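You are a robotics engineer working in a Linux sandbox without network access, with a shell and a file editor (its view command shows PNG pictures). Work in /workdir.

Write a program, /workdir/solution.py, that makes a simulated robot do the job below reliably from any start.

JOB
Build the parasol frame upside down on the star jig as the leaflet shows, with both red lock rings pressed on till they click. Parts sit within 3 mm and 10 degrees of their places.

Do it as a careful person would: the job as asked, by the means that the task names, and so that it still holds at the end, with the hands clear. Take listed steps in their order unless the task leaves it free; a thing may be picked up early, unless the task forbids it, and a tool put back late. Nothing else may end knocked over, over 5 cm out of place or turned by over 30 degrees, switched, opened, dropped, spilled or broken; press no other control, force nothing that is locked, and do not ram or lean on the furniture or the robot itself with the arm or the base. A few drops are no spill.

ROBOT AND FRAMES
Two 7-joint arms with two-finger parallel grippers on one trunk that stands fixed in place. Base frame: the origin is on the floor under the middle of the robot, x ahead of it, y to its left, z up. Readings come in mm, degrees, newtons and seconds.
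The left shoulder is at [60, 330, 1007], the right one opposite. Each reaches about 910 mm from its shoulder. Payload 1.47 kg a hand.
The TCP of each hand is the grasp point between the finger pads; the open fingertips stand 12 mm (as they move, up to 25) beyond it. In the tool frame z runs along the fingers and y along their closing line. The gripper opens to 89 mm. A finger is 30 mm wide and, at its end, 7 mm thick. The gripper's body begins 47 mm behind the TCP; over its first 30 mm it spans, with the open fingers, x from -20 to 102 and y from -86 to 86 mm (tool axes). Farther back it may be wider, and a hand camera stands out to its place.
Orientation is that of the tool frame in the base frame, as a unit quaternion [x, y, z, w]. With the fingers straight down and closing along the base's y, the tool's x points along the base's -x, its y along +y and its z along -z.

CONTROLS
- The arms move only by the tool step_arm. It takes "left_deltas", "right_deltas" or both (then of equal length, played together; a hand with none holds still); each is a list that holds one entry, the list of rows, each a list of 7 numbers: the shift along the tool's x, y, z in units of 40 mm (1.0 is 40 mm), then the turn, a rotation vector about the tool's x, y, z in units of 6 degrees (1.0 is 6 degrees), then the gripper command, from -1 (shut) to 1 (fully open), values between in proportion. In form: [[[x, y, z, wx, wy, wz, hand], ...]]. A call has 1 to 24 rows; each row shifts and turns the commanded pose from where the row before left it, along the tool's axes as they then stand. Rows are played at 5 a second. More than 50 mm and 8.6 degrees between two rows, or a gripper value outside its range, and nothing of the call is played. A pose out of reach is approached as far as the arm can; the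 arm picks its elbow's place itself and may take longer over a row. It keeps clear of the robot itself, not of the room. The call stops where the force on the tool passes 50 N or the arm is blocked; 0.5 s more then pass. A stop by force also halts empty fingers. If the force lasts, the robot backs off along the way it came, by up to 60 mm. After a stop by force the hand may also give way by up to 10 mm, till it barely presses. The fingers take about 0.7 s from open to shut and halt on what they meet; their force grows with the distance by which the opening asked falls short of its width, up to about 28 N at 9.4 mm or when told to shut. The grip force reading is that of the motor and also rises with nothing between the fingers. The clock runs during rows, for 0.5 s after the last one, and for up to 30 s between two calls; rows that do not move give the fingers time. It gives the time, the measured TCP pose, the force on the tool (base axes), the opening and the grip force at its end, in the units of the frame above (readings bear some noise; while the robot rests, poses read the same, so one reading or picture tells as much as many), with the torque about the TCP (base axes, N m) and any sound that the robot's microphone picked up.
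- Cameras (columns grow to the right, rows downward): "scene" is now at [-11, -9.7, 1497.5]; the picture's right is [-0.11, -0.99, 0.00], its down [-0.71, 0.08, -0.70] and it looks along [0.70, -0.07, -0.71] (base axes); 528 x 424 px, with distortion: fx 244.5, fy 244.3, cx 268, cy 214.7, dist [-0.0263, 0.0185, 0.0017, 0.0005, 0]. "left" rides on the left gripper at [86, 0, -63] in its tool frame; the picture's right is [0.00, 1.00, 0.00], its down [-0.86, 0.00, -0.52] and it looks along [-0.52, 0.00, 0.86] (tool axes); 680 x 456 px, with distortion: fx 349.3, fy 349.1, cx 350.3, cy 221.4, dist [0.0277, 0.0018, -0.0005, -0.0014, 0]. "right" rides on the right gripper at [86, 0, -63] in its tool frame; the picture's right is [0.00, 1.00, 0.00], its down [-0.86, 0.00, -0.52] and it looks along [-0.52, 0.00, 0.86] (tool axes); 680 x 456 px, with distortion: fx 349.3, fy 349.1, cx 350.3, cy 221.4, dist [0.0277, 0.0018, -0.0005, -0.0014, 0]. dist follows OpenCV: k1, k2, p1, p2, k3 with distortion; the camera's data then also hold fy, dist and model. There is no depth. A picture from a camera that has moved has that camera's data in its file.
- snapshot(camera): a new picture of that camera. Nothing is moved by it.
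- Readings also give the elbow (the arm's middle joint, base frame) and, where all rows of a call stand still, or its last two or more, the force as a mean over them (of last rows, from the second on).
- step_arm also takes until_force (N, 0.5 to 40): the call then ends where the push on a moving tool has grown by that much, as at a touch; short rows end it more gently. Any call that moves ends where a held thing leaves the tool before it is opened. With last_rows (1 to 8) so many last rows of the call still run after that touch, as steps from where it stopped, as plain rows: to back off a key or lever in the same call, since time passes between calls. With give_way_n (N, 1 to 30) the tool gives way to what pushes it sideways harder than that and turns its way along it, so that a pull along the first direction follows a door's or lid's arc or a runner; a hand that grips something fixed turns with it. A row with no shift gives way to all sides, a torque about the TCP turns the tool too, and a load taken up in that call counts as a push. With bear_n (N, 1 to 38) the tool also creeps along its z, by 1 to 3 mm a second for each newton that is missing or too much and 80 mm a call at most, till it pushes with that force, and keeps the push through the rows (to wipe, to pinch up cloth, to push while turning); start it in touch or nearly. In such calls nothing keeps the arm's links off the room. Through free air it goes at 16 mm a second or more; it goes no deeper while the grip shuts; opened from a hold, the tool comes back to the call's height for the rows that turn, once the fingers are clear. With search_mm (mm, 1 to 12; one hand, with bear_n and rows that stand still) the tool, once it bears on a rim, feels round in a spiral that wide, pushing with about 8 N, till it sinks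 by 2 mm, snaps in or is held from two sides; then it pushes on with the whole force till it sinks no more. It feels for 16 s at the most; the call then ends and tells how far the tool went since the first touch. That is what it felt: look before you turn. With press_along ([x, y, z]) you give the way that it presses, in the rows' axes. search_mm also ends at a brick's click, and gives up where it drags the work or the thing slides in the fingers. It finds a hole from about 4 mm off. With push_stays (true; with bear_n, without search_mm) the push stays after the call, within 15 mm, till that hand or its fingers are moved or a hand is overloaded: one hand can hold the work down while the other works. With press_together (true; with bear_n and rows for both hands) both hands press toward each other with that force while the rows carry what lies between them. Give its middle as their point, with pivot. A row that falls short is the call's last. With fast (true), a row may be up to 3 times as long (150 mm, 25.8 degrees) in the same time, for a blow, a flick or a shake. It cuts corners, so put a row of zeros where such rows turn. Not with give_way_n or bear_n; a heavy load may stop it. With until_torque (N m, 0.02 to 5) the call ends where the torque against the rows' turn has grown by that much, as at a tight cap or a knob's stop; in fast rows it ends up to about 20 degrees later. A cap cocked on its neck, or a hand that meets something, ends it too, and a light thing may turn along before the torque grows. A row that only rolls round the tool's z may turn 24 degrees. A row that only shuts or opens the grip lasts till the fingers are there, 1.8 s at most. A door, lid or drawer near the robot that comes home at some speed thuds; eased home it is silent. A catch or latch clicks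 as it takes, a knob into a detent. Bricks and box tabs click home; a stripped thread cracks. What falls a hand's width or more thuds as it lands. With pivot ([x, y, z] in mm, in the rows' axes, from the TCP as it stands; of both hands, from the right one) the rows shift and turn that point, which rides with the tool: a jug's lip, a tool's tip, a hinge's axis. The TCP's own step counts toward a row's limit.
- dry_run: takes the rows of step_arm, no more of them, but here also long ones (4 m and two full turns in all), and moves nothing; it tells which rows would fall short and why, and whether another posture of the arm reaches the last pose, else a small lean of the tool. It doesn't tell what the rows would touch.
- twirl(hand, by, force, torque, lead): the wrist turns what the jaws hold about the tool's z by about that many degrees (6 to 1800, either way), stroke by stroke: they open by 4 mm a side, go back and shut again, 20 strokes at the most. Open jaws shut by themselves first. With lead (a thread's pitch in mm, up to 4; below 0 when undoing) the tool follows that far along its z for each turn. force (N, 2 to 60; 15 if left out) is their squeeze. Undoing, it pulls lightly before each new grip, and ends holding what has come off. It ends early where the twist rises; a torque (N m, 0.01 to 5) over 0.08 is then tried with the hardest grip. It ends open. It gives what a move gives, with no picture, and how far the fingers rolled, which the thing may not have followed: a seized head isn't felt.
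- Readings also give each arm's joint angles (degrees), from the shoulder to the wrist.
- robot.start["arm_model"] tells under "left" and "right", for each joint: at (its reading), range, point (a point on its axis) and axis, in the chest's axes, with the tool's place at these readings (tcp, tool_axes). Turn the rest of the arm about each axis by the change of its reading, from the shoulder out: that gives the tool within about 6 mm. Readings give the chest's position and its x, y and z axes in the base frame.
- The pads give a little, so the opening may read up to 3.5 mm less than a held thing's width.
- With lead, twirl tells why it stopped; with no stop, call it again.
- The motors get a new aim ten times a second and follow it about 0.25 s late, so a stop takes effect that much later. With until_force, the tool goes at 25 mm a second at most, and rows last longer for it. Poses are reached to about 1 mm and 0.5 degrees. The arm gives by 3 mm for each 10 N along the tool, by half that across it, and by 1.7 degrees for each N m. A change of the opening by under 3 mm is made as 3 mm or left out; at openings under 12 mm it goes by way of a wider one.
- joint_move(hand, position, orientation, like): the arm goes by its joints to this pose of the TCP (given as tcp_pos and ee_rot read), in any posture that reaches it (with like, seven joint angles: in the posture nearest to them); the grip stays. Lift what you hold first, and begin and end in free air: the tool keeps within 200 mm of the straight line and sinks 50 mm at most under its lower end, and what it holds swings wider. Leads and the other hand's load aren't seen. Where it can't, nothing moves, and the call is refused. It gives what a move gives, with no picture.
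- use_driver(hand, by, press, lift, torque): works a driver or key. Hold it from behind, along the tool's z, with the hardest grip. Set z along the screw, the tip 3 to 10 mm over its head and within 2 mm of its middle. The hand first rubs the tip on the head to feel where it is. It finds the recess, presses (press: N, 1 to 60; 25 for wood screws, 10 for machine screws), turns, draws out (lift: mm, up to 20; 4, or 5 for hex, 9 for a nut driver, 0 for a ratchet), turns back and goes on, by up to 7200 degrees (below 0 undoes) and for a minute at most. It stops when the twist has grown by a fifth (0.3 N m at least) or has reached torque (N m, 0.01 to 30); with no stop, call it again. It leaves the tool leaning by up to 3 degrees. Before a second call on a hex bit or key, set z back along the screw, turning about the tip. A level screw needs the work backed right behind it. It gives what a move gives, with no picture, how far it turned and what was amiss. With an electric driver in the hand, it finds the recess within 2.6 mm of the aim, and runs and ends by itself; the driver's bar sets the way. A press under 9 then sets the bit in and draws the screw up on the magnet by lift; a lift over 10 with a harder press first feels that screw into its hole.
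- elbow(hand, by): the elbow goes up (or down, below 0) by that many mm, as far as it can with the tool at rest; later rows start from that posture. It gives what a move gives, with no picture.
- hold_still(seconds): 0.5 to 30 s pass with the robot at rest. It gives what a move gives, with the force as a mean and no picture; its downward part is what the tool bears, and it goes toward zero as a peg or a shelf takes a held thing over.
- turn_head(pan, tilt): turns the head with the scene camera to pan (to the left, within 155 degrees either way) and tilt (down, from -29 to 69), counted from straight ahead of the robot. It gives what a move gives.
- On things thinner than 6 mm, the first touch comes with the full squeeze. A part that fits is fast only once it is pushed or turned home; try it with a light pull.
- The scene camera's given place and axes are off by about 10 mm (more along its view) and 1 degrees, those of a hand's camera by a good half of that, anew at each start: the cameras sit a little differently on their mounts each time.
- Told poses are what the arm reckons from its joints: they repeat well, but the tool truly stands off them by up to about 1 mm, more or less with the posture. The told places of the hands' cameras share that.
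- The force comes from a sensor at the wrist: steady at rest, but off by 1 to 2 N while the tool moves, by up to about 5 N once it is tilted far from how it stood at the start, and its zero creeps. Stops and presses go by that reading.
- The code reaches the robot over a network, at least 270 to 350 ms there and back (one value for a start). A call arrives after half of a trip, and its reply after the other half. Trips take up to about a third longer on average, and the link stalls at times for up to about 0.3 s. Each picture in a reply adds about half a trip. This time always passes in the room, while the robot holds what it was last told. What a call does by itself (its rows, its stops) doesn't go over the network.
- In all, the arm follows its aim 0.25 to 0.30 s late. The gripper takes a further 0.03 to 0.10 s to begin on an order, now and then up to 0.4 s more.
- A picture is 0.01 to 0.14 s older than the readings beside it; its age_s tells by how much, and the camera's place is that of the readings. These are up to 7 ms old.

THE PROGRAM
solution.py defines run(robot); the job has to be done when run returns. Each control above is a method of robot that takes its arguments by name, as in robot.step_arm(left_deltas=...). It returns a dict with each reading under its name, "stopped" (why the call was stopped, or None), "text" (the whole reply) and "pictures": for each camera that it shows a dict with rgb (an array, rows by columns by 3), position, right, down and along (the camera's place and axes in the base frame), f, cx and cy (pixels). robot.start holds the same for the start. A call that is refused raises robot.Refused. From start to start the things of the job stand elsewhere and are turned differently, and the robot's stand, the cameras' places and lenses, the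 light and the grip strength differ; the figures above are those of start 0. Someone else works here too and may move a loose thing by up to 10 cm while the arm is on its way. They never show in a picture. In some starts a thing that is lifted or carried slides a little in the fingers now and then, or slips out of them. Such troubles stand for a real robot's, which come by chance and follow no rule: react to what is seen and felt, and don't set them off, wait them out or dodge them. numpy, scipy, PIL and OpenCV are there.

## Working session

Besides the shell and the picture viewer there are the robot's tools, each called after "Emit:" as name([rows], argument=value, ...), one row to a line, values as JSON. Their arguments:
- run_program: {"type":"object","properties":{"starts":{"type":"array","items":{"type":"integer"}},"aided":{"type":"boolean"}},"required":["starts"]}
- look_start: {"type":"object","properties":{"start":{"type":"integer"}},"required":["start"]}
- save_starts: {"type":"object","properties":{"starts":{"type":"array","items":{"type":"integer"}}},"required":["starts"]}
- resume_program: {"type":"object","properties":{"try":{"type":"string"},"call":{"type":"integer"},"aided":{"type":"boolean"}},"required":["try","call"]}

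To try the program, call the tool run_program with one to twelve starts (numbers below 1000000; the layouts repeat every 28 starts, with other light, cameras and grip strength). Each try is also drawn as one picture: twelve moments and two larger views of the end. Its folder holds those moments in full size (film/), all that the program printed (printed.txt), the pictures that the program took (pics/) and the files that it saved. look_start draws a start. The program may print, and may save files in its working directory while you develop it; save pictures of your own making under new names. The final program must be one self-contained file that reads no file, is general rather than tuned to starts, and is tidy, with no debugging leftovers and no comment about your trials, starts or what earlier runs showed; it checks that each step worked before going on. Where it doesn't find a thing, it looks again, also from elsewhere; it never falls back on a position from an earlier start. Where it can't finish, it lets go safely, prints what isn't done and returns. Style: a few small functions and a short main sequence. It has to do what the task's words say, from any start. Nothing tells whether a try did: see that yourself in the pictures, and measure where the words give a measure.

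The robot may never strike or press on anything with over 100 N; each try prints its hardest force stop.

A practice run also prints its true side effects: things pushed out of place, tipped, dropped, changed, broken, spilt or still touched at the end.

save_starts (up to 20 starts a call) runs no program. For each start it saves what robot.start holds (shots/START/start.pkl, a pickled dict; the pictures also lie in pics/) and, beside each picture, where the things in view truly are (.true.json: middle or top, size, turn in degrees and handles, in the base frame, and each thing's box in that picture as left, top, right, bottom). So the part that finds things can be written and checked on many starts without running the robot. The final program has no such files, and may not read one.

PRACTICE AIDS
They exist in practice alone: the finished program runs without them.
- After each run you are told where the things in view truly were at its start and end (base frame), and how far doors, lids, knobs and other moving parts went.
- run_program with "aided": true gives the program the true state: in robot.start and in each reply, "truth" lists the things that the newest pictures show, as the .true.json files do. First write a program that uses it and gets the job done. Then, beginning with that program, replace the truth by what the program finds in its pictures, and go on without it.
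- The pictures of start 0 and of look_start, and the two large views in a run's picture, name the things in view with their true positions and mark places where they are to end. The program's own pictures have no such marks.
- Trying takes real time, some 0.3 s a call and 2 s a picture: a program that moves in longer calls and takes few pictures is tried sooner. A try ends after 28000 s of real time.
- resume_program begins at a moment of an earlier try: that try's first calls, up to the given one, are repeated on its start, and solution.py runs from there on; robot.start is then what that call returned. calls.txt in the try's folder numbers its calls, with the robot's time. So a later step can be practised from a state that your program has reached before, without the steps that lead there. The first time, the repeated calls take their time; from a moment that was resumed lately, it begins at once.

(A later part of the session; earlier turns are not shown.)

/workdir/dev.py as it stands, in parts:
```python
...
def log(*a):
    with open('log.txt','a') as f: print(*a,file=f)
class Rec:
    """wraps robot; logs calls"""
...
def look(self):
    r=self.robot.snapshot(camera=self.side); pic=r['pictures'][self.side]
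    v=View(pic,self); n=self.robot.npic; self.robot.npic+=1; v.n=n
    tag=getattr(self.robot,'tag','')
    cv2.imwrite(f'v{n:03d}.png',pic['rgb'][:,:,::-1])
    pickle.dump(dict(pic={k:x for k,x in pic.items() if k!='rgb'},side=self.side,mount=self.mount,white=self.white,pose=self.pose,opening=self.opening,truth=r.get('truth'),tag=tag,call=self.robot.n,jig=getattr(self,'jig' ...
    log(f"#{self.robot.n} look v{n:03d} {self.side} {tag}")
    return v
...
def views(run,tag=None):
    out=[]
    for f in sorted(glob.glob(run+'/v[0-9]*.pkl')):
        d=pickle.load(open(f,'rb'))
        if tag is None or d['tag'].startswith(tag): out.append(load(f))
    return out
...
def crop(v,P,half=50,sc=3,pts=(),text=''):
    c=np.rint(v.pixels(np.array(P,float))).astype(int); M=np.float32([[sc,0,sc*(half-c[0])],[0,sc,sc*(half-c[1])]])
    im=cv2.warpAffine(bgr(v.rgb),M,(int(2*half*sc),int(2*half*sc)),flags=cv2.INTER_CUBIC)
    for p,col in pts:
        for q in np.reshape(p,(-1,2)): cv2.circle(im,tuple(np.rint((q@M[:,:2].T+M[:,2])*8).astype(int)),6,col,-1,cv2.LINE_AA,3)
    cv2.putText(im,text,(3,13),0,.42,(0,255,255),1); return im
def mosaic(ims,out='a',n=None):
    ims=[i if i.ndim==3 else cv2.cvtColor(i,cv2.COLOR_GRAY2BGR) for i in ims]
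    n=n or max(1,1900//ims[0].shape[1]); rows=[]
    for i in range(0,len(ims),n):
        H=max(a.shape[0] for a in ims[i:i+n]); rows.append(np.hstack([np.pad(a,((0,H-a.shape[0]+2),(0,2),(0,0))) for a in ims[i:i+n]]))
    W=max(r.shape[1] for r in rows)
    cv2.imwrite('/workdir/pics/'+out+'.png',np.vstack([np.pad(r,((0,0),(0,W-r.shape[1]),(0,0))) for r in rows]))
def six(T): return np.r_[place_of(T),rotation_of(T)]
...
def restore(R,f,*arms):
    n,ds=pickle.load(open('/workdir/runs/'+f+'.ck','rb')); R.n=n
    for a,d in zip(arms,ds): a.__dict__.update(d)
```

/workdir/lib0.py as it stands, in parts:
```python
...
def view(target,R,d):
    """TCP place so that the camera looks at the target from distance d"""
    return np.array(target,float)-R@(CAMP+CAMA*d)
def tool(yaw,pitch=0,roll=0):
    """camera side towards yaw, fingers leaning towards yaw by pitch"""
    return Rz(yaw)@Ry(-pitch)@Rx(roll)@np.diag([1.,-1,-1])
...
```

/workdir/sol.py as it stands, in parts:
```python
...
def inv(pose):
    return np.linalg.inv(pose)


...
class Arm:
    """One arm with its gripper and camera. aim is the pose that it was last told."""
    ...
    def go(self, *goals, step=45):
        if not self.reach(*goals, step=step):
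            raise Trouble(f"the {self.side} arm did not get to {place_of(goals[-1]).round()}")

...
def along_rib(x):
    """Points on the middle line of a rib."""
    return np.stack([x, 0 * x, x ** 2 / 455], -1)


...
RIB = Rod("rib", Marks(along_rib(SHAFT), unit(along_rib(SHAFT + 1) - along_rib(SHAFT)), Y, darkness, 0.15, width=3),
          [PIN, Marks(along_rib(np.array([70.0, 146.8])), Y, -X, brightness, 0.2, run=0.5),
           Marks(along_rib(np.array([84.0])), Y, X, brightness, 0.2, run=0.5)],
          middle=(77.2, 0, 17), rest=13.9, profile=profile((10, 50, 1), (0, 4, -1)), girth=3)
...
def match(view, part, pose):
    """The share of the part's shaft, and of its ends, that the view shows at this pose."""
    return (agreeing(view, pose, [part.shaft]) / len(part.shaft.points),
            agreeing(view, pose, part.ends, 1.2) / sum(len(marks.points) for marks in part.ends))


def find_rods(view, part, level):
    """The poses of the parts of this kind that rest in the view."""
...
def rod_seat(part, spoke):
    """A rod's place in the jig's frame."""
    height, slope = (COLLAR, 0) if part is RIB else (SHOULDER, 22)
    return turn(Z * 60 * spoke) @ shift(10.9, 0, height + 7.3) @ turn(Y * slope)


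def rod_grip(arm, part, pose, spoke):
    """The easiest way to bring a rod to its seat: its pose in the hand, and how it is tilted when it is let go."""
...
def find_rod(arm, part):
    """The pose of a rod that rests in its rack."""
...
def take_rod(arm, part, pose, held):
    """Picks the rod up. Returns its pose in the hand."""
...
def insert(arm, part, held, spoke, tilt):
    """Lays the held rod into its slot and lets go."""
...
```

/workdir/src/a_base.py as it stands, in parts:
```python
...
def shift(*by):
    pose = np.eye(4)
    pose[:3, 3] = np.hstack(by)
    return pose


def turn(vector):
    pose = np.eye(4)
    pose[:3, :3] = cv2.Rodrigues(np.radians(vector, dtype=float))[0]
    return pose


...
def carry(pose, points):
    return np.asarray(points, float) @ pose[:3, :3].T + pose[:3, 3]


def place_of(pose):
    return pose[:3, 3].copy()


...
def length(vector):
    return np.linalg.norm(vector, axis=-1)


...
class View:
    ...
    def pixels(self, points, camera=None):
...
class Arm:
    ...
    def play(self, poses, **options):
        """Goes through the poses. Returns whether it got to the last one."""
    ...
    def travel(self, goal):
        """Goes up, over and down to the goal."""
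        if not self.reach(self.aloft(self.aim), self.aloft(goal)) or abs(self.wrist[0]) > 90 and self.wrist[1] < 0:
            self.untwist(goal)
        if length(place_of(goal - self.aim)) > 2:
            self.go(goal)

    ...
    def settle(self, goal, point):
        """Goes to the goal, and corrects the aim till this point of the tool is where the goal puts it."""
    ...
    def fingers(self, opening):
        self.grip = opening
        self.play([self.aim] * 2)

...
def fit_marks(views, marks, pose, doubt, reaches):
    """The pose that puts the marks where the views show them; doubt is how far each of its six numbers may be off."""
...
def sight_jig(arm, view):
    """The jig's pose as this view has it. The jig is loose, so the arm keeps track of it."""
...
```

View /workdir/runs/021_start6/film.png

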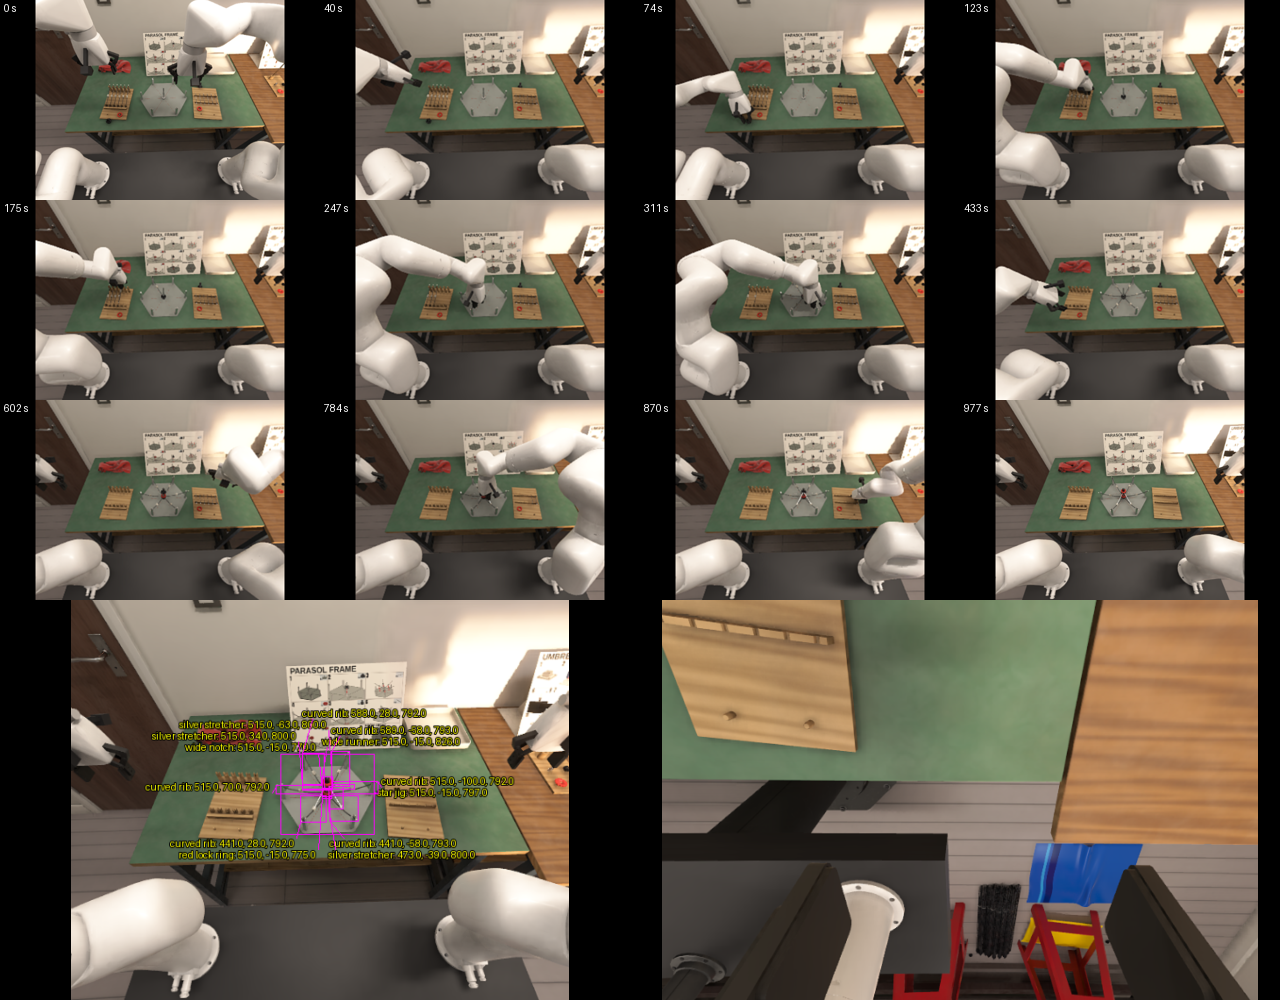

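```bash
cd /workdir && awk '/inhand rib 3/{f=1} f{print} /after rib 3/{exit}' runs/021_start25/log.txt | cut -c1-210; tail -8 runs/021_start25/log.txt | cut -c1-200; grep look runs/021_start6/log.txt | tail -42 | awk '{printf "%s %s %s %s; ", $3,$5,$6,$7}'
python -c "
from dev import *
V=views('runs/021_start6')
t=lambda s:[v for v in V if v.d['tag']==s]
ims=[t('after runner')[0],t('inhand stretcher 0')[0],t('inhand stretcher 3')[1],t('after stretcher 5')[0],t('after ring')[1],views('runs/021_start25')[-1]]
mosaic([v.raw[:,:,::-1] for v in ims],'a',3)
"
```

```text
#137 look v029 left inhand rib 3
in hand -0.13428549341807638 2 jig [ 0.    0.    0.28  0.27  0.5  -0.  ]
#138 step_arm left n=5  t=296.2 [517.5, -71.2, 818.6] F [0.0, 0.7, -0.2] w 2.4 gf 24.6 j [28, 40, 13, 85, 3, 60, -114]  
#139 step_arm left n=4  t=298.0 [518.5, -71.0, 819.2] F [-2.1, -0.7, 1.2] w 2.4 gf 24.2 j [27, 41, 13, 85, 4, 60, -114]  
#140 step_arm left n=3  t=299.5 [518.2, -70.3, 819.0] F [-3.6, -2.2, 1.7] w 2.4 gf 24.7 j [27, 40, 13, 85, 4, 60, -115]  
#141 step_arm left n=3  t=301.0 [517.8, -69.5, 819.5] F [-4.5, -3.0, 0.7] w 2.4 gf 24.5 j [27, 40, 13, 85, 4, 61, -115]  
#142 step_arm left n=3  t=302.5 [518.1, -69.4, 819.8] F [-6.7, -3.7, 1.5] w 2.4 gf 24.8 j [27, 40, 14, 85, 4, 61, -115]  
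#143 step_arm left n=3  t=304.0 [518.0, -69.2, 819.8] F [-7.3, -4.3, 2.5] w 2.4 gf 24.9 j [27, 40, 14, 85, 4, 61, -115]  
  pin [12.43  0.24 28.89  0.12 -2.66 -0.88]
#144 step_arm left n=16 {'until_force': 1.5} t=305.6 [518.0, -69.8, 819.8] F [-1.1, -0.3, -0.1] w 2.4 gf 24.6 j [27, 40, 14, 85, 4, 61, -115] stopped in row 4 (left hand): the force on the tool changed  
  try 0 0 [12.75  0.82 28.84  0.23 -2.69 -0.87] [-1.1 -0.3 -0.1]
#145 step_arm left n=5  t=307.5 [513.6, -74.9, 818.2] F [0.0, 0.6, -0.1] w 2.4 gf 24.4 j [27, 40, 14, 85, 4, 60, -114]  
#146 step_arm left n=4  t=309.3 [515.8, -73.0, 818.4] F [0.0, 0.4, -0.5] w 2.4 gf 24.9 j [27, 41, 14, 85, 4, 60, -114]  
  pin [16.23  2.22 27.47  0.11 -2.66 -0.77]
#147 step_arm left n=16 {'until_force': 1.5} t=312.0 [516.0, -72.4, 814.1] F [-0.1, 0.8, -0.4] w 2.4 gf 25.2 j [27, 41, 14, 85, 4, 60, -115] stopped in row 9 (left hand): the force on the tool changed  
  try -0.8 0 [15.71  1.82 23.17  0.11 -2.66 -0.77] [-0.1  0.8 -0.4]
#148 look v030 left inhand rib 3
#149 step_arm left n=2  t=314.0 [516.1, -72.4, 814.3] F [0.0, 0.6, -0.4] w 12.8 gf 0.1 j [27, 41, 14, 85, 4, 60, -115]  
#150 step_arm left n=6  t=316.1 [516.5, -72.8, 854.8] F [0.1, 0.4, -0.4] w 12.8 gf 0.0 j [27, 38, 14, 83, 4, 65, -114]  
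#151 step_arm left n=24  t=321.8 [536.0, -17.5, 925.0] F [-0.2, 0.5, -0.3] w 88.8 gf 0.1 j [40, 10, -4, 126, 3, 13, -2]  
#152 step_arm left n=1  t=322.9 [535.9, -17.5, 925.0] F [-0.2, 0.6, -0.3] w 88.8 gf 0.1 j [40, 10, -4, 126, 3, 13, -2]  
#153 step_arm left n=4  t=324.6 [536.6, -16.9, 893.3] F [-0.3, 0.4, -0.2] w 88.8 gf 0.0 j [39, 13, -3, 127, 4, 8, -4]  
#154 look v031 left after rib 3
#179 look v036 left after rib 4
on_spoke [-0.59 -0.23  0.    0.    0.   -0.01] (1.0, 0.8)
#180 step_arm left n=14  t=377.8 [523.6, 307.5, 978.4] F [0.1, 0.4, -0.3] w 88.4 gf 0.2 j [32, -22, -30, 146, -25, 23, 19]  
#181 look v037 left find rib
plan [-104.31    0.     -2.16 -175.73    0.    -38.96] [ 0.  0.  0.  0. -2.  0.]
#182 step_arm left n=7  t=381.3 [643.0, 315.2, 925.3] F [0.5, 0.6, -0.2] w 88.4 gf 0.1 j [38, 13, -37, 121, 14, 24, -8]  
#183 step_arm left n=5  t=383.4 [643.6, 315.2, 846.9] F [0.2, 0.1, -0.3] w 88.4 gf 0.0 j [30, 21, -27, 123, 27, 14, -18]  
#184 look v038 left pre rib
v056 find runner ; v057 pre runner ; v058 inhand runner ; v059 inhand runner ; v060 after runner ; v061 find stretcher ; v062 pre stretcher ; v063 inhand stretcher 0; v064 inhand stretcher 0; v065 after stretcher 0; v066 find stretcher ; v067 pre stretcher ; v068 inhand stretcher 1; v069 inhand stretcher 1; v070 after stretcher 1; v071 find stretcher ; v072 pre stretcher ; v073 inhand stretcher 2; v074 inhand stretcher 2; v075 after stretcher 2; v076 find stretcher ; v077 pre stretcher ; v078 inhand stretcher 3; v079 inhand stretcher 3; v080 after stretcher 3; v081 find stretcher ; v082 pre stretcher ; v083 inhand stretcher 4; v084 inhand stretcher 4; v085 after stretcher 4; v086 find stretcher ; v087 pre stretcher ; v088 inhand stretcher 5; v089 inhand stretcher 5; v090 after stretcher 5; v091 find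 ring ; v092 find ring ; v093 find ring ; v094 pre ring ; v095 inhand ring ; v096 inhand ring ; v097 after ring ; 
```

View /workdir/pics/a.png

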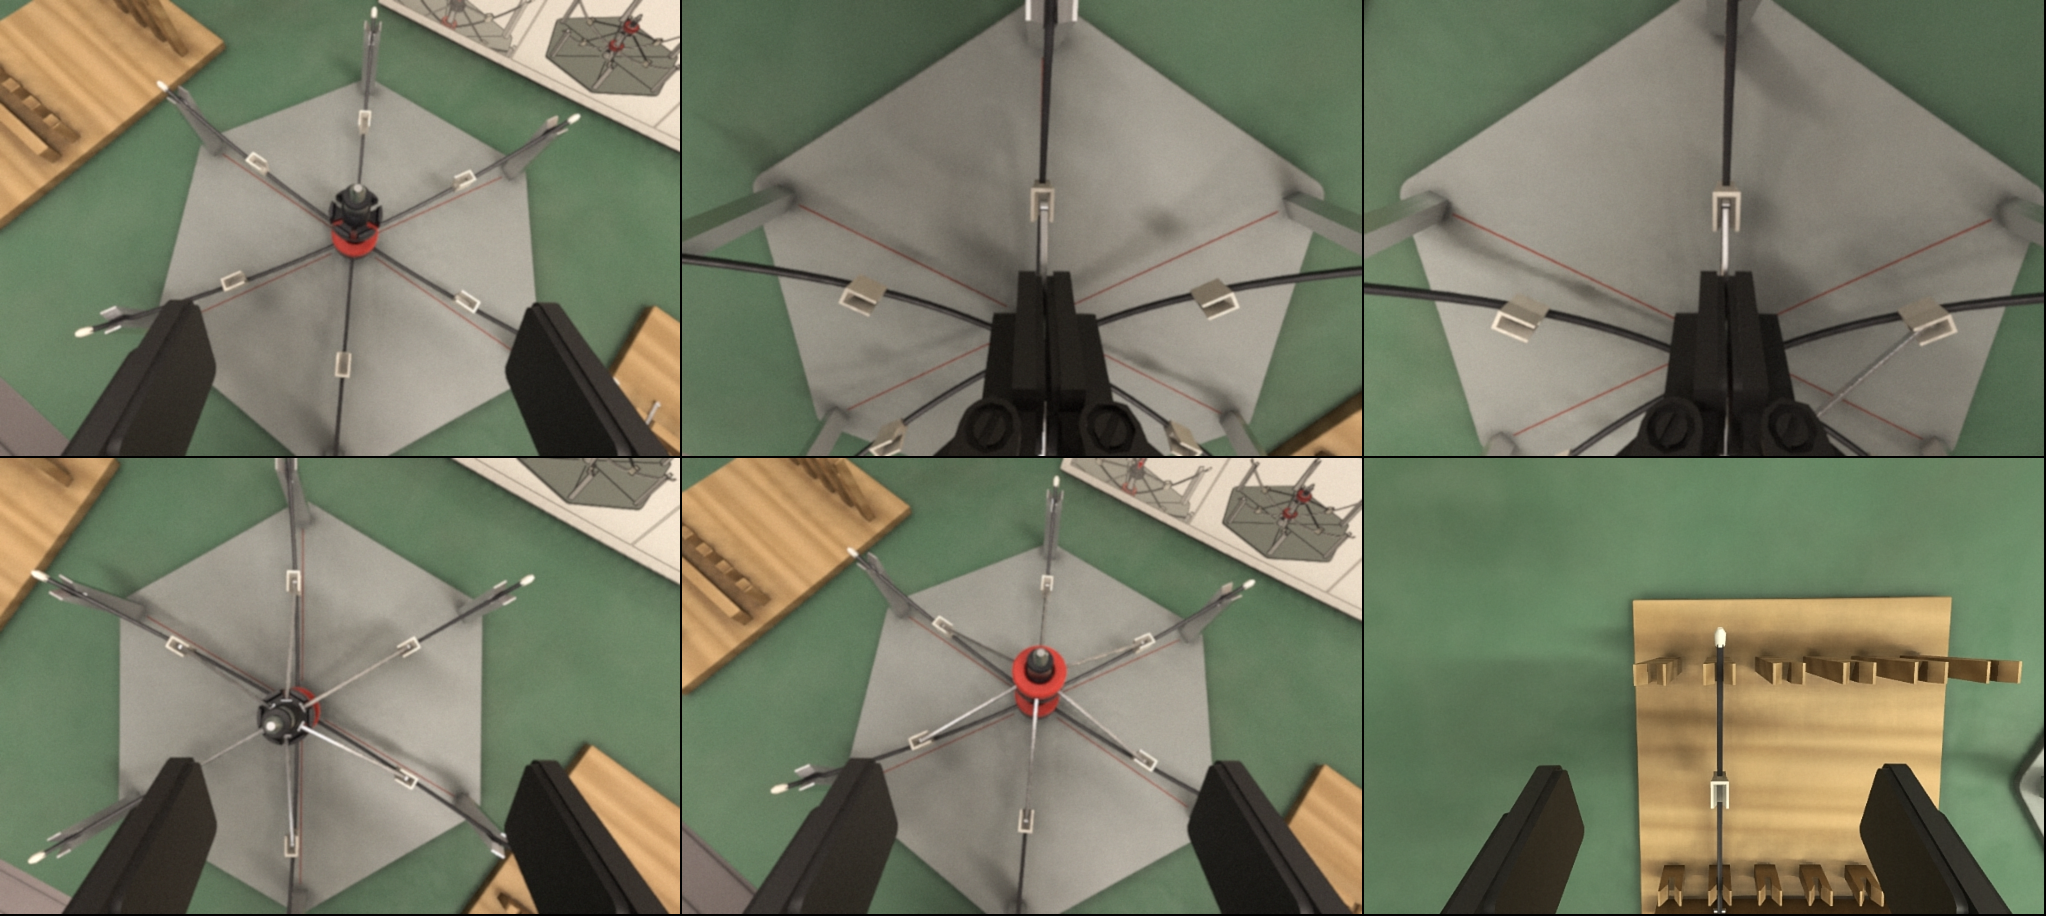

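```bash
cd /workdir && python -c "
from dev import *
ims=[]
for run in ('runs/021_start25','runs/021_start6'):
  V=views(run,'inhand rib')
  for v in V[::2]:
    P=v.tool@v.d['extra']['held']
    pts=[(v.pixels(carry(P,along_rib(np.arange(100,147,5.)))),(0,255,255)),(v.pixels(carry(P,along_rib(np.array([146.8,155])))),(0,0,255))]
    ims.append(crop(v,carry(P,along_rib(np.array(138.))),half=105,sc=1.5,pts=pts,text=v.d['tag']+' %.0f'%v.opening if 0 else v.d['tag']))
mosaic(ims,'a',6)
"
```

```text
(no output)
```

View /workdir/pics/a.png

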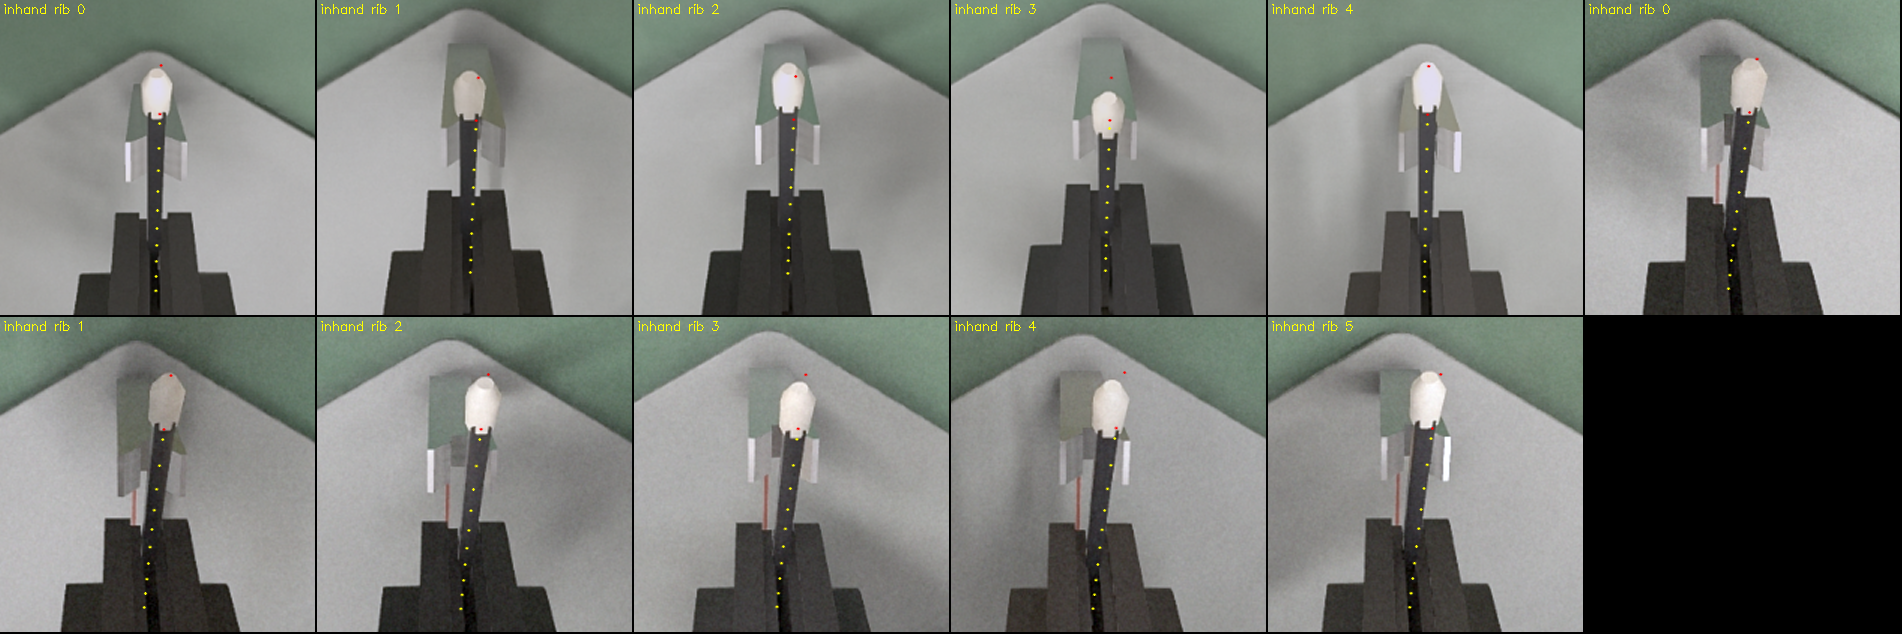

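```bash
cd /workdir; awk '/after rib 2/{f=1} f{print} /inhand rib 3/{exit}' runs/021_start25/log.txt | cut -c1-200; python -c "
from dev import *
ims=[]
for run in ('runs/021_start25',):
  F=views(run,'find rib');V=views(run,'pre rib')
  for f,v in zip(F,V):
    jig=f.d['jig']
    rods=[p for p in find_rods(f,RIB,jig[2,3]+RIB.rest) if length(place_of(p-jig))>100]
    p=min(rods,key=lambda pose: length(place_of(pose - jig)))
    q=fit_marks([v],RIB.marks,p,[4,4,.4,0,0,3],(7,4,2)); print(len(rods),six(p),six(q),match(v,RIB,q))
    pts=[(v.pixels(carry(q,along_rib(np.array([0,70,84,146.8])))),(0,0,255))]
    ims.append(crop(v,carry(q,along_rib(np.array(90.))),half=170,sc=1.8,pts=pts)[:,206:406])
mosaic(ims,'a',6)
"
```

```text
#124 look v026 left after rib 2
on_spoke [-0.36  0.12  0.    0.   -0.    0.11] (1.0, 1.0)
#125 step_arm left n=13  t=269.9 [524.3, 308.4, 977.5] F [0.0, 0.1, -0.7] w 88.4 gf 0.1 j [20, -20, -19, 147, -14, 21, 10]  
#126 look v027 left find rib
plan [-105.5     0.     21.31 -179.32    0.    -15.69] [ 0.  0.  0.  0. -2.  0.]
#127 step_arm left n=8  t=273.8 [648.5, 289.0, 924.9] F [-0.5, 0.9, -0.4] w 88.4 gf 0.1 j [23, 19, -20, 104, 8, 48, -1]  
#128 step_arm left n=5  t=275.7 [648.6, 288.6, 843.4] F [0.3, 0.2, -0.4] w 88.4 gf 0.1 j [21, 26, -18, 109, 11, 37, -3]  
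#129 look v028 left pre rib
#130 step_arm left n=4  t=277.9 [646.9, 289.2, 819.2] F [-0.3, 0.3, 0.0] w 15.2 gf 0.1 j [20, 28, -17, 109, 12, 34, -4]  
#131 step_arm left n=7 {'until_force': 3} t=280.2 [647.6, 289.5, 799.2] F [-0.2, 0.5, -0.4] w 15.2 gf 0.1 j [21, 30, -18, 110, 15, 32, -6]  
#132 step_arm left n=2  t=281.7 [647.7, 289.6, 799.3] F [-0.2, 0.2, -0.2] w 2.4 gf 24.6 j [21, 30, -18, 110, 15, 32, -5]  
#133 step_arm left n=7  t=284.0 [647.0, 289.0, 859.3] F [-0.4, 0.9, -1.0] w 2.4 gf 24.5 j [22, 24, -20, 108, 11, 39, -3]  
held [-106.23    0.     21.33  179.32   -0.     15.66]
#134 step_arm left n=24  t=289.7 [533.0, -25.5, 925.0] F [0.0, 0.8, -0.4] w 2.4 gf 24.7 j [28, 28, 8, 85, 6, 70, -98]  
#135 step_arm left n=5  t=291.6 [517.2, -70.6, 924.7] F [0.2, 0.5, -0.6] w 2.4 gf 24.5 j [28, 33, 13, 78, 4, 73, -112]  
#136 step_arm left n=6  t=293.7 [517.1, -70.9, 829.9] F [-0.1, 0.3, -0.7] w 2.4 gf 24.9 j [28, 39, 13, 86, 3, 61, -113]  
#137 look v029 left inhand rib 3
6 [548.95 210.75 759.5    0.     0.     0.09] [547.59 210.83 759.63   0.     0.     0.25] (0.92, 0.8)
5 [548.43 236.46 759.5    0.     0.     0.14] [547.13 236.24 759.47   0.     0.     0.35] (0.92, 0.8)
4 [548.5  262.53 759.5    0.     0.     0.06] [546.88 262.57 759.66   0.     0.     0.22] (0.92, 0.8)
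3 [548.21 288.63 759.5    0.     0.     0.12] [546.78 288.54 759.88   0.     0.     0.39] (0.92, 0.8)
1 [547.68 341.37 759.5    0.     0.     0.23] [546.61 340.83 759.88   0.     0.     0.45] (0.92, 0.8)
1 [547.75 315.02 759.5    0.     0.     0.34] [546.86 314.81 763.92   0.     0.     0.5 ] (0.92, 0.4)
```

View /workdir/pics/a.png

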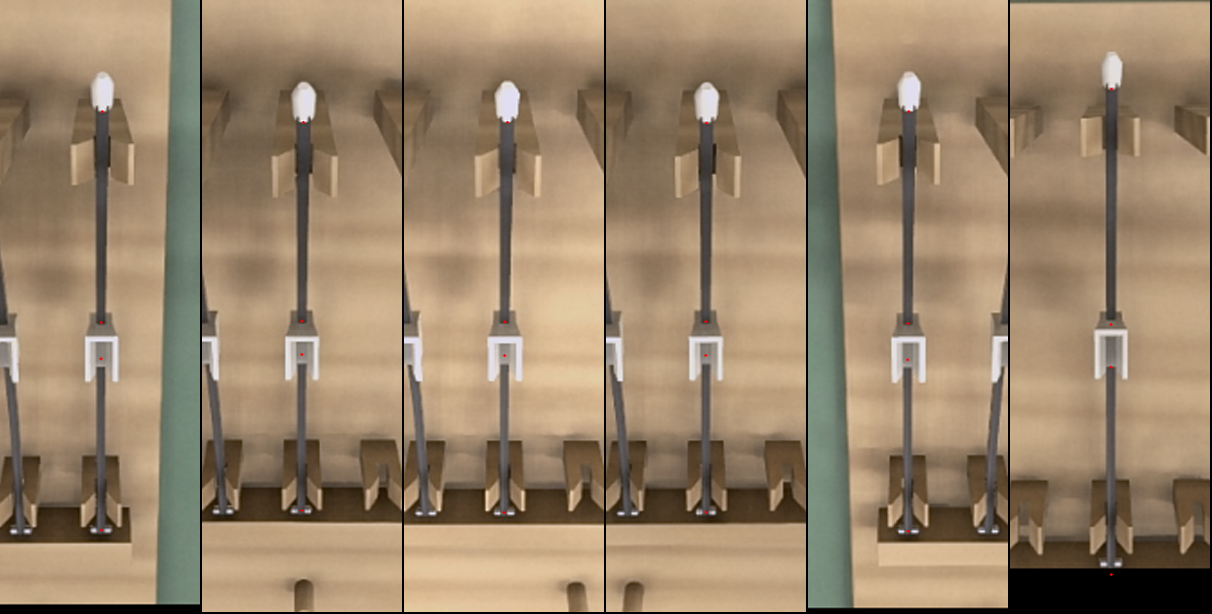

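```bash
cd /workdir && grep -h -B1 '  try' runs/021_start6/log.txt runs/021_start25/log.txt | grep -v '^--' | sed -E 's/ j \[[^]]*\]//; s/step_arm//; s/: the force.*//' | paste - - | cut -c1-220; grep -n -B14 -A4 'snap True' runs/021_start6/log.txt | sed -E 's/ j \[[^]]*\]//' | cut -c1-150; ls -la --time-style=full-iso runs/021_start6/v000.png runs/021_start6/v097.png runs/021_start25/v038.png solution.py
```

```text
#62  left n=16 {'until_force': 1.5} t=146.0 [609.1, 40.3, 811.3] F [0.1, -1.4, 0.5] w 2.4 gf 24.5 stopped in row 12 (left hand)	  try 0 0 [11.23  0.07 23.11  0.5  -1.99  0.17] [ 0.1 -1.4  0.5]
#87  left n=16 {'until_force': 1.5} t=196.4 [513.5, 94.2, 809.3] F [0.5, -1.2, 0.1] w 2.4 gf 24.3 stopped in row 16 (left hand)	  try 0 0 [10.67 -0.11 20.12 -0.12 -1.99  0.09] [ 0.5 -1.2  0.1]
#114  left n=16 {'until_force': 1.5} t=254.1 [418.9, 39.3, 809.2] F [0.3, 0.2, 0.9] w 2.4 gf 24.3 stopped in row 16 (left hand)	  try 0 0 [10.98  0.2  19.81 -0.13 -1.99  0.1 ] [0.3 0.2 0.9]
#141  left n=16 {'until_force': 1.5} t=310.7 [419.1, -69.7, 809.9] F [0.2, -0.1, 0.4] w 2.4 gf 24.9  	  try 0 0 [10.64 -0.14 20.46 -0.05 -1.7   0.11] [ 0.2 -0.1  0.4]
#166  left n=16 {'until_force': 1.5} t=361.7 [513.9, -124.0, 811.7] F [-0.1, -0.5, 0.0] w 2.4 gf 25.3 stopped in row 13 (left hand)	  try 0 0 [11.11 -0.01 22.88  0.26 -2.16  0.24] [-0.1 -0.5  0. ]
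#191  left n=16 {'until_force': 1.5} t=410.5 [608.0, -69.8, 808.5] F [-0.3, -0.4, 0.0] w 2.4 gf 24.9 stopped in row 14 (left hand)	  try 0 0 [10.36 -0.76 20.28 -0.03 -1.8   0.28] [-0.3 -0.4  0. ]
#294  right n=16 {'until_force': 1.5} t=637.5 [561.9, 11.6, 820.9] F [-0.5, -0.1, -0.5] w 2.0 gf 24.3 stopped in row 15 (right hand)	  try 0 0 [10.57 -0.14 69.08  0.05 20.1  -0.21] [-0.5 -0.1 -0.5]
#318  right n=16 {'until_force': 1.5} t=684.0 [514.5, 40.2, 823.0] F [-0.7, -0.3, -0.8] w 2.0 gf 24.4 stopped in row 11 (right hand)	  try 0 0 [10.58  0.65 70.75  0.07 20.28  0.06] [-0.7 -0.3 -0.8]
#343  right n=16 {'until_force': 1.5} t=735.1 [468.3, 12.0, 821.9] F [-0.2, -0.3, -1.4] w 2.0 gf 24.2 stopped in row 13 (right hand)	  try 0 0 [10.77  0.45 69.81 -0.08 19.95 -0.04] [-0.2 -0.3 -1.4]
#368  right n=16 {'until_force': 1.5} t=789.6 [468.0, -42.3, 821.6] F [-1.5, -0.1, -0.4] w 2.0 gf 24.8 stopped in row 15 (right hand)	  try 0 0 [11.4   0.49 68.57  0.16 19.86  0.04] [-1.5 -0.1 -0.4]
#393  right n=16 {'until_force': 1.5} t=842.4 [514.8, -69.8, 819.8] F [-1.6, -0.7, -0.3] w 2.0 gf 24.1 stopped in row 15 (right hand)	  try 0 0 [10.04 -0.17 68.51  0.24 20.01  0.04] [-1.6 -0.7 -0.3]
#418  right n=16 {'until_force': 1.5} t=892.9 [563.9, -43.3, 819.6] F [-0.8, -0.3, -0.6] w 2.0 gf 24.4 stopped in row 16 (right hand)	  try 0 0 [10.95 -0.01 68.61  0.11 20.1   0.09] [-0.8 -0.3 -0.6]
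#58  left n=16 {'until_force': 1.5} t=133.9 [707.5, 39.4, 809.7] F [0.0, 0.9, 0.1] w 2.4 gf 25.0  	  try 0 0 [10.31 -0.08 19.27 -0.32 -1.93  0.02] [0.  0.9 0.1]
#83  left n=16 {'until_force': 1.5} t=183.5 [615.5, 94.8, 813.7] F [-0.3, 0.3, 0.1] w 2.4 gf 24.3 stopped in row 14 (left hand)	  try 0 0 [10.28 -0.26 23.   -0.04 -2.17 -0.09] [-0.3  0.3  0.1]
#110  left n=16 {'until_force': 1.5} t=238.7 [520.2, 41.3, 814.6] F [0.0, 0.6, 0.0] w 2.4 gf 24.5 stopped in row 9 (left hand)	  try 0 0 [11.24 -0.54 25.02 -0.03 -2.03  0.07] [0.  0.6 0. ]
#117  left n=16 {'until_force': 1.5} t=251.4 [521.0, 39.4, 812.8] F [0.6, 0.1, 0.2] w 2.4 gf 24.6 stopped in row 13 (left hand)	  try -0.8 0 [ 9.5   0.7  23.43 -0.06 -1.92  0.06] [0.6 0.1 0.2]
#144  left n=16 {'until_force': 1.5} t=305.6 [518.0, -69.8, 819.8] F [-1.1, -0.3, -0.1] w 2.4 gf 24.6 stopped in row 4 (left hand)	  try 0 0 [12.75  0.82 28.84  0.23 -2.69 -0.87] [-1.1 -0.3 -0.1]
#147  left n=16 {'until_force': 1.5} t=312.0 [516.0, -72.4, 814.1] F [-0.1, 0.8, -0.4] w 2.4 gf 25.2 stopped in row 9 (left hand)	  try -0.8 0 [15.71  1.82 23.17  0.11 -2.66 -0.77] [-0.1  0.8 -0.4]
#173  left n=16 {'until_force': 1.5} t=363.6 [615.1, -121.0, 813.4] F [0.4, 1.4, -0.3] w 2.4 gf 25.1 stopped in row 11 (left hand)	  try 0 0 [10.14  0.1  22.72  0.1  -2.12 -0.14] [ 0.4  1.4 -0.3]
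258-#215 step_arm left n=3  t=460.6 [507.3, -10.1, 926.6] F [0.1, -1.6, -0.5] w 32.4 gf 28.1  
259-#216 step_arm left n=5  t=462.8 [506.3, -11.5, 997.2] F [-0.5, -2.5, 0.1] w 32.4 gf 27.9  
260-#217 joint_move left n=0 {'hand': 'left', 'position': [507.07575255790636, -9.438632048581395, 995.0], 'like': [37.20729005071244, 0.0, 0.0, 100.0
261-#218 step_arm left n=6  t=467.6 [507.2, -9.5, 894.1] F [-0.1, -1.0, -0.3] w 32.4 gf 28.4  
262-#219 look v048 left inhand ring
263-#220 step_arm left n=4  t=470.0 [506.1, -11.0, 889.0] F [-0.1, -1.2, -0.1] w 32.4 gf 27.9  
264-#221 step_arm left n=24 {'until_force': 6} t=476.5 [505.6, -11.0, 816.6] F [0.3, -1.4, -0.5] w 32.4 gf 28.0  
265-#222 step_arm left n=7 {'until_force': 6} t=479.0 [506.1, -10.4, 800.5] F [0.2, -1.0, 0.0] w 32.4 gf 27.8 stopped in row 7 (left hand): the force 
266-#223 step_arm left n=5  t=480.9 [506.4, -10.6, 800.4] F [-0.5, -0.5, 3.6] w 32.4 gf 27.7  
267-#224 step_arm left n=5  t=482.9 [506.5, -10.5, 800.3] F [-2.4, 1.1, 8.9] w 32.4 gf 27.9  
268-#225 step_arm left n=5  t=484.8 [506.6, -10.5, 800.1] F [-4.2, 2.7, 14.0] w 32.4 gf 28.0  
269-#226 step_arm left n=5  t=486.6 [507.0, -10.7, 799.0] F [-4.8, 3.5, 16.5] w 32.4 gf 27.8  
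270-#227 step_arm left n=5  t=488.5 [507.2, -10.8, 796.1] F [-4.4, 3.5, 17.1] w 32.4 gf 28.2  
271-#228 step_arm left n=6  t=490.6 [506.9, -10.8, 796.8] F [1.8, -0.7, -1.1] w 32.4 gf 27.8  
272:snap True
273-#229 step_arm left n=2  t=492.1 [506.7, -11.1, 797.0] F [0.2, -1.0, -0.3] w 42.4 gf 0.1  
274-#230 step_arm left n=5  t=494.0 [506.4, -11.0, 827.4] F [0.0, -1.4, -0.3] w 42.4 gf 0.1  
275-#231 step_arm left n=10  t=496.8 [448.7, 32.2, 925.1] F [0.0, -1.1, -0.4] w 88.8 gf 0.1  
276-#232 step_arm left n=5  t=498.8 [449.9, 33.5, 876.5] F [0.0, -1.0, 0.0] w 88.8 gf 0.1  
--
527-held [ -16.59   -0.22   26.15 -137.3    63.06  -57.03]
528-#439 look v095 right inhand ring
529-#440 step_arm right n=19  t=937.1 [507.5, -16.7, 925.7] F [0.0, -1.1, -1.4] w 32.4 gf 28.0  
530-#441 step_arm right n=4  t=938.8 [506.5, -16.7, 897.3] F [-0.5, -0.3, -0.7] w 32.4 gf 28.0  
531-#442 look v096 right inhand ring
532-#443 step_arm right n=4  t=941.2 [505.6, -15.9, 891.4] F [0.0, -0.2, -1.6] w 32.4 gf 28.3  
533-#444 step_arm right n=15 {'until_force': 6} t=945.0 [506.3, -15.7, 856.6] F [-0.5, -0.9, -1.4] w 32.4 gf 27.9 stopped in row 14 (right hand): the 
534-#445 step_arm right n=5  t=946.8 [505.9, -16.2, 853.2] F [-0.4, -0.7, -1.4] w 32.4 gf 28.1  
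535-#446 step_arm right n=5  t=948.7 [506.3, -16.1, 851.0] F [0.1, -0.4, 0.6] w 32.4 gf 27.9  
536-#447 step_arm right n=5  t=950.6 [506.2, -16.2, 850.6] F [0.2, -1.0, 5.4] w 32.4 gf 27.8  
537-#448 step_arm right n=5  t=952.5 [506.6, -15.9, 849.9] F [-1.4, -1.8, 10.7] w 32.4 gf 27.8  
538-#449 step_arm right n=5  t=954.4 [506.6, -16.3, 849.2] F [-3.3, -3.1, 16.4] w 32.4 gf 28.0  
539-#450 step_arm right n=5  t=956.3 [506.6, -16.8, 846.8] F [-2.4, -3.4, 17.8] w 32.4 gf 27.5  
540-#451 step_arm right n=6  t=958.4 [506.6, -16.6, 847.0] F [1.3, -1.0, 2.9] w 32.4 gf 27.7  
541:snap True
542-#452 step_arm right n=2  t=960.3 [506.6, -16.6, 847.0] F [-0.5, -0.3, -1.4] w 43.2 gf 0.1  
543-#453 step_arm right n=5  t=962.2 [505.0, -16.1, 875.7] F [-0.3, -0.9, -1.2] w 43.2 gf 0.1  
544-#454 step_arm right n=12  t=965.5 [448.1, -59.9, 924.2] F [-0.2, -0.2, -1.2] w 88.8 gf 0.0  
545-#455 look v097 right after ring
-rw-r--r-- 1 agent agent 362071 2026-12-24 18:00:34.409979784 +0000 runs/021_start25/v038.png
-rw-r--r-- 1 agent agent 501754 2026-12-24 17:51:19.413953251 +0000 runs/021_start6/v000.png
-rw-r--r-- 1 agent agent 443477 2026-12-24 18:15:00.910021208 +0000 runs/021_start6/v097.png
-rw-r--r-- 1 agent agent   1468 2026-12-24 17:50:14.365950142 +0000 solution.py
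```

```bash
cd /workdir && cat > solution.py <<'EOF'
import sys; sys.path.insert(0,'/workdir')
from dev import *
def run(robot):
    R=Rec(robot); L,Rt=Arm(R,'left'),Arm(R,'right'); restore(R,'021_start6/notch',L,Rt); a=L; part=RIB
    for k in (0,1):
        pose=find_rod(a,part); held,tilt=rod_grip(a,part,pose,k); held=take_rod(a,part,pose,held)
        seat = rod_seat(part, k); F=a.jig @ turn(Z * 60 * k); out, across = F[:3, :2].T
        a.travel(shift(Z * 20 + 3 * out) @ a.jig @ seat @ tilt @ inv(held))
        R.extra=dict(held=held); view = a.look(); jig = sight_jig(a, view); F=jig @ turn(Z * 60 * k)
        held = inv(view.tool) @ fit_marks([view], [part.shaft], view.tool @ held, [0, 2, 0, 0, 0, 0], (4, 2))
        goal = jig @ seat @ tilt @ inv(held)
        def show(t): log('>',t,carry(inv(F)@a.aim,place_of(held)),carry(inv(F)@a.pose,place_of(held)),a.force@F[:3,:3],np.array(R.last['left_torque'])@F[:3,:3])
        def steps(t,d,n):
            show(t+' 0'); f0=a.force
            for i in range(n):
                a.play([shift(d)@a.aim]*3); show(t)
                if length(a.force-f0)>2.5: break
        a.settle(shift(Z * 10 + 4.2 * out) @ goal, place_of(held))
        if k==0: print(R.last['text'], list(R.last))
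        steps('crown',-Z,8); a.look()
        a.settle(shift(Z * 8 + 2 * out) @ goal, place_of(held))
        steps('tube',-.7*out,8)
        a.settle(shift(Z * 8) @ goal, place_of(held))
        steps('down',-Z,13); a.look()
        a.settle(shift(Z * 1) @ goal, place_of(held))
        steps('pull',.7*out,8)
        a.settle(shift(Z * 1) @ goal, place_of(held)); a.look()
        a.fingers(13); a.go(shift(Z * 40) @ a.aim, step=20)
EOF
```

```text
(no output)
```

Emit:
resume_program(try="021_start6", call=43)

```text
start 6: the program ran to its end; ended at 329 s after 139 calls; force stops 0; side effects: none; picture: runs/022_start6/film.png
truly, at the start (base frame, mm): star jig middle [515.0, -15.0, 797.0], turned -90.0 degrees; wide notch middle [351.0, 327.0, 752.0], turned 131.0 degrees; wide runner middle [610.0, -281.0, 762.0], turned 48.0 degrees; curved rib middle [526.0, 357.0, 785.0], turned -5.0 degrees; silver stretcher middle [496.0, -232.0, 761.0], turned -6.0 degrees; curved rib middle [524.0, 331.0, 785.0], turned -5.0 degrees; silver stretcher middle [493.0, -258.0, 761.0], turned -6.0 degrees; curved rib middle [521.0, 305.0, 785.0], turned -5.0 degrees; silver stretcher middle [491.0, -283.0, 761.0], turned -6.0 degrees; curved rib middle [519.0, 279.0, 785.0], turned -5.0 degrees; silver stretcher middle [488.0, -309.0, 761.0], turned -6.0 degrees; curved rib middle [516.0, 253.0, 785.0], turned -5.0 degrees; silver stretcher middle [485.0, -335.0, 761.0], turned -6.0 degrees; curved rib middle [514.0, 227.0, 785.0], turned -5.0 degrees; silver stretcher middle [483.0, -361.0, 761.0], turned -6.0 degrees; red lock ring middle [392.0, 264.0, 753.0], turned -95.0 degrees
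truly, at the end (base frame, mm): star jig middle [515.0, -15.0, 797.0], turned -90.0 degrees; wide notch middle [515.0, -15.0, 770.0], turned -152.0 degrees; wide runner middle [610.0, -281.0, 762.0], turned 48.0 degrees; curved rib middle [525.0, 358.0, 785.0], turned -5.0 degrees; silver stretcher middle [496.0, -232.0, 761.0], turned -6.0 degrees; curved rib middle [523.0, 332.0, 785.0], turned -5.0 degrees; silver stretcher middle [493.0, -258.0, 761.0], turned -6.0 degrees; curved rib middle [521.0, 306.0, 785.0], turned -5.0 degrees; silver stretcher middle [491.0, -283.0, 761.0], turned -6.0 degrees; curved rib middle [519.0, 280.0, 785.0], turned -5.0 degrees; silver stretcher middle [488.0, -309.0, 761.0], turned -6.0 degrees; curved rib middle [516.0, 70.0, 792.0], turned 90.0 degrees; silver stretcher middle [485.0, -335.0, 761.0], turned -6.0 degrees; curved rib middle [589.0, 27.0, 792.0], turned 30.0 degrees; silver stretcher middle [483.0, -361.0, 761.0], turned -6.0 degrees; red lock ring middle [392.0, 264.0, 753.0], turned -95.0 degrees
clock: 139.9
left_tcp_pos: [613.3, 41.6, 819.2]
left_ee_rot: [0.96, 0.258, 0.102, -0.027]
left_ft_force: [-0.1, -0.7, -0.3]
left_mean force: [-0.15, -0.69, -0.32]
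left_torque: [0.12, -0.03, 0.02]
left_width: 2.4
left_finger_force: 25.6
left_joint angles: [26.3, 35.2, 4.9, 94.9, -18.9, 45.5, 73.0]
left_elbow: [248.1, 232.0, 1216.1]
right_tcp_pos: [400.0, -500.1, 1020.0]
right_ee_rot: [1.0, 0.002, -0.002, 0.001]
right_ft_force: [0.0, -0.2, -0.4]
right_mean force: [-0.22, -0.29, -0.32]
right_torque: [0.03, -0.02, 0.0]
right_width: 88.8
right_finger_force: 0.0
right_joint angles: [0.8, -20.7, -23.6, 127.0, -8.7, 72.4, -18.9]
right_elbow: [2.2, -352.1, 1298.0]
left joints allow a turn about the tool's z of: [270.0, -140.0]
chest position: [0.1, -0.0, 1006.9]
chest axes: [[1.0, 0.0, 0.0], [0.0, 1.0, 0.0], [0.0, 0.0, 1.0]]
head pan, tilt: [-1.2, 54.6] ['stopped', 'text', 'clock', 'left_tcp_pos', 'left_ee_rot', 'left_ft_force', 'left_mean force', 'left_torque', 'left_width', 'left_finger_force', 'left_joint angles', 'left_elbow', 'right_tcp_pos', 'right_ee_rot', 'right_ft_force', 'right_mean force', 'right_torque', 'right_width', 'right_finger_force', 'right_joint angles', 'right_elbow', "left joints allow a turn about the tool's z of", 'chest position', 'chest axes', 'head pan, tilt', 'pictures']
```

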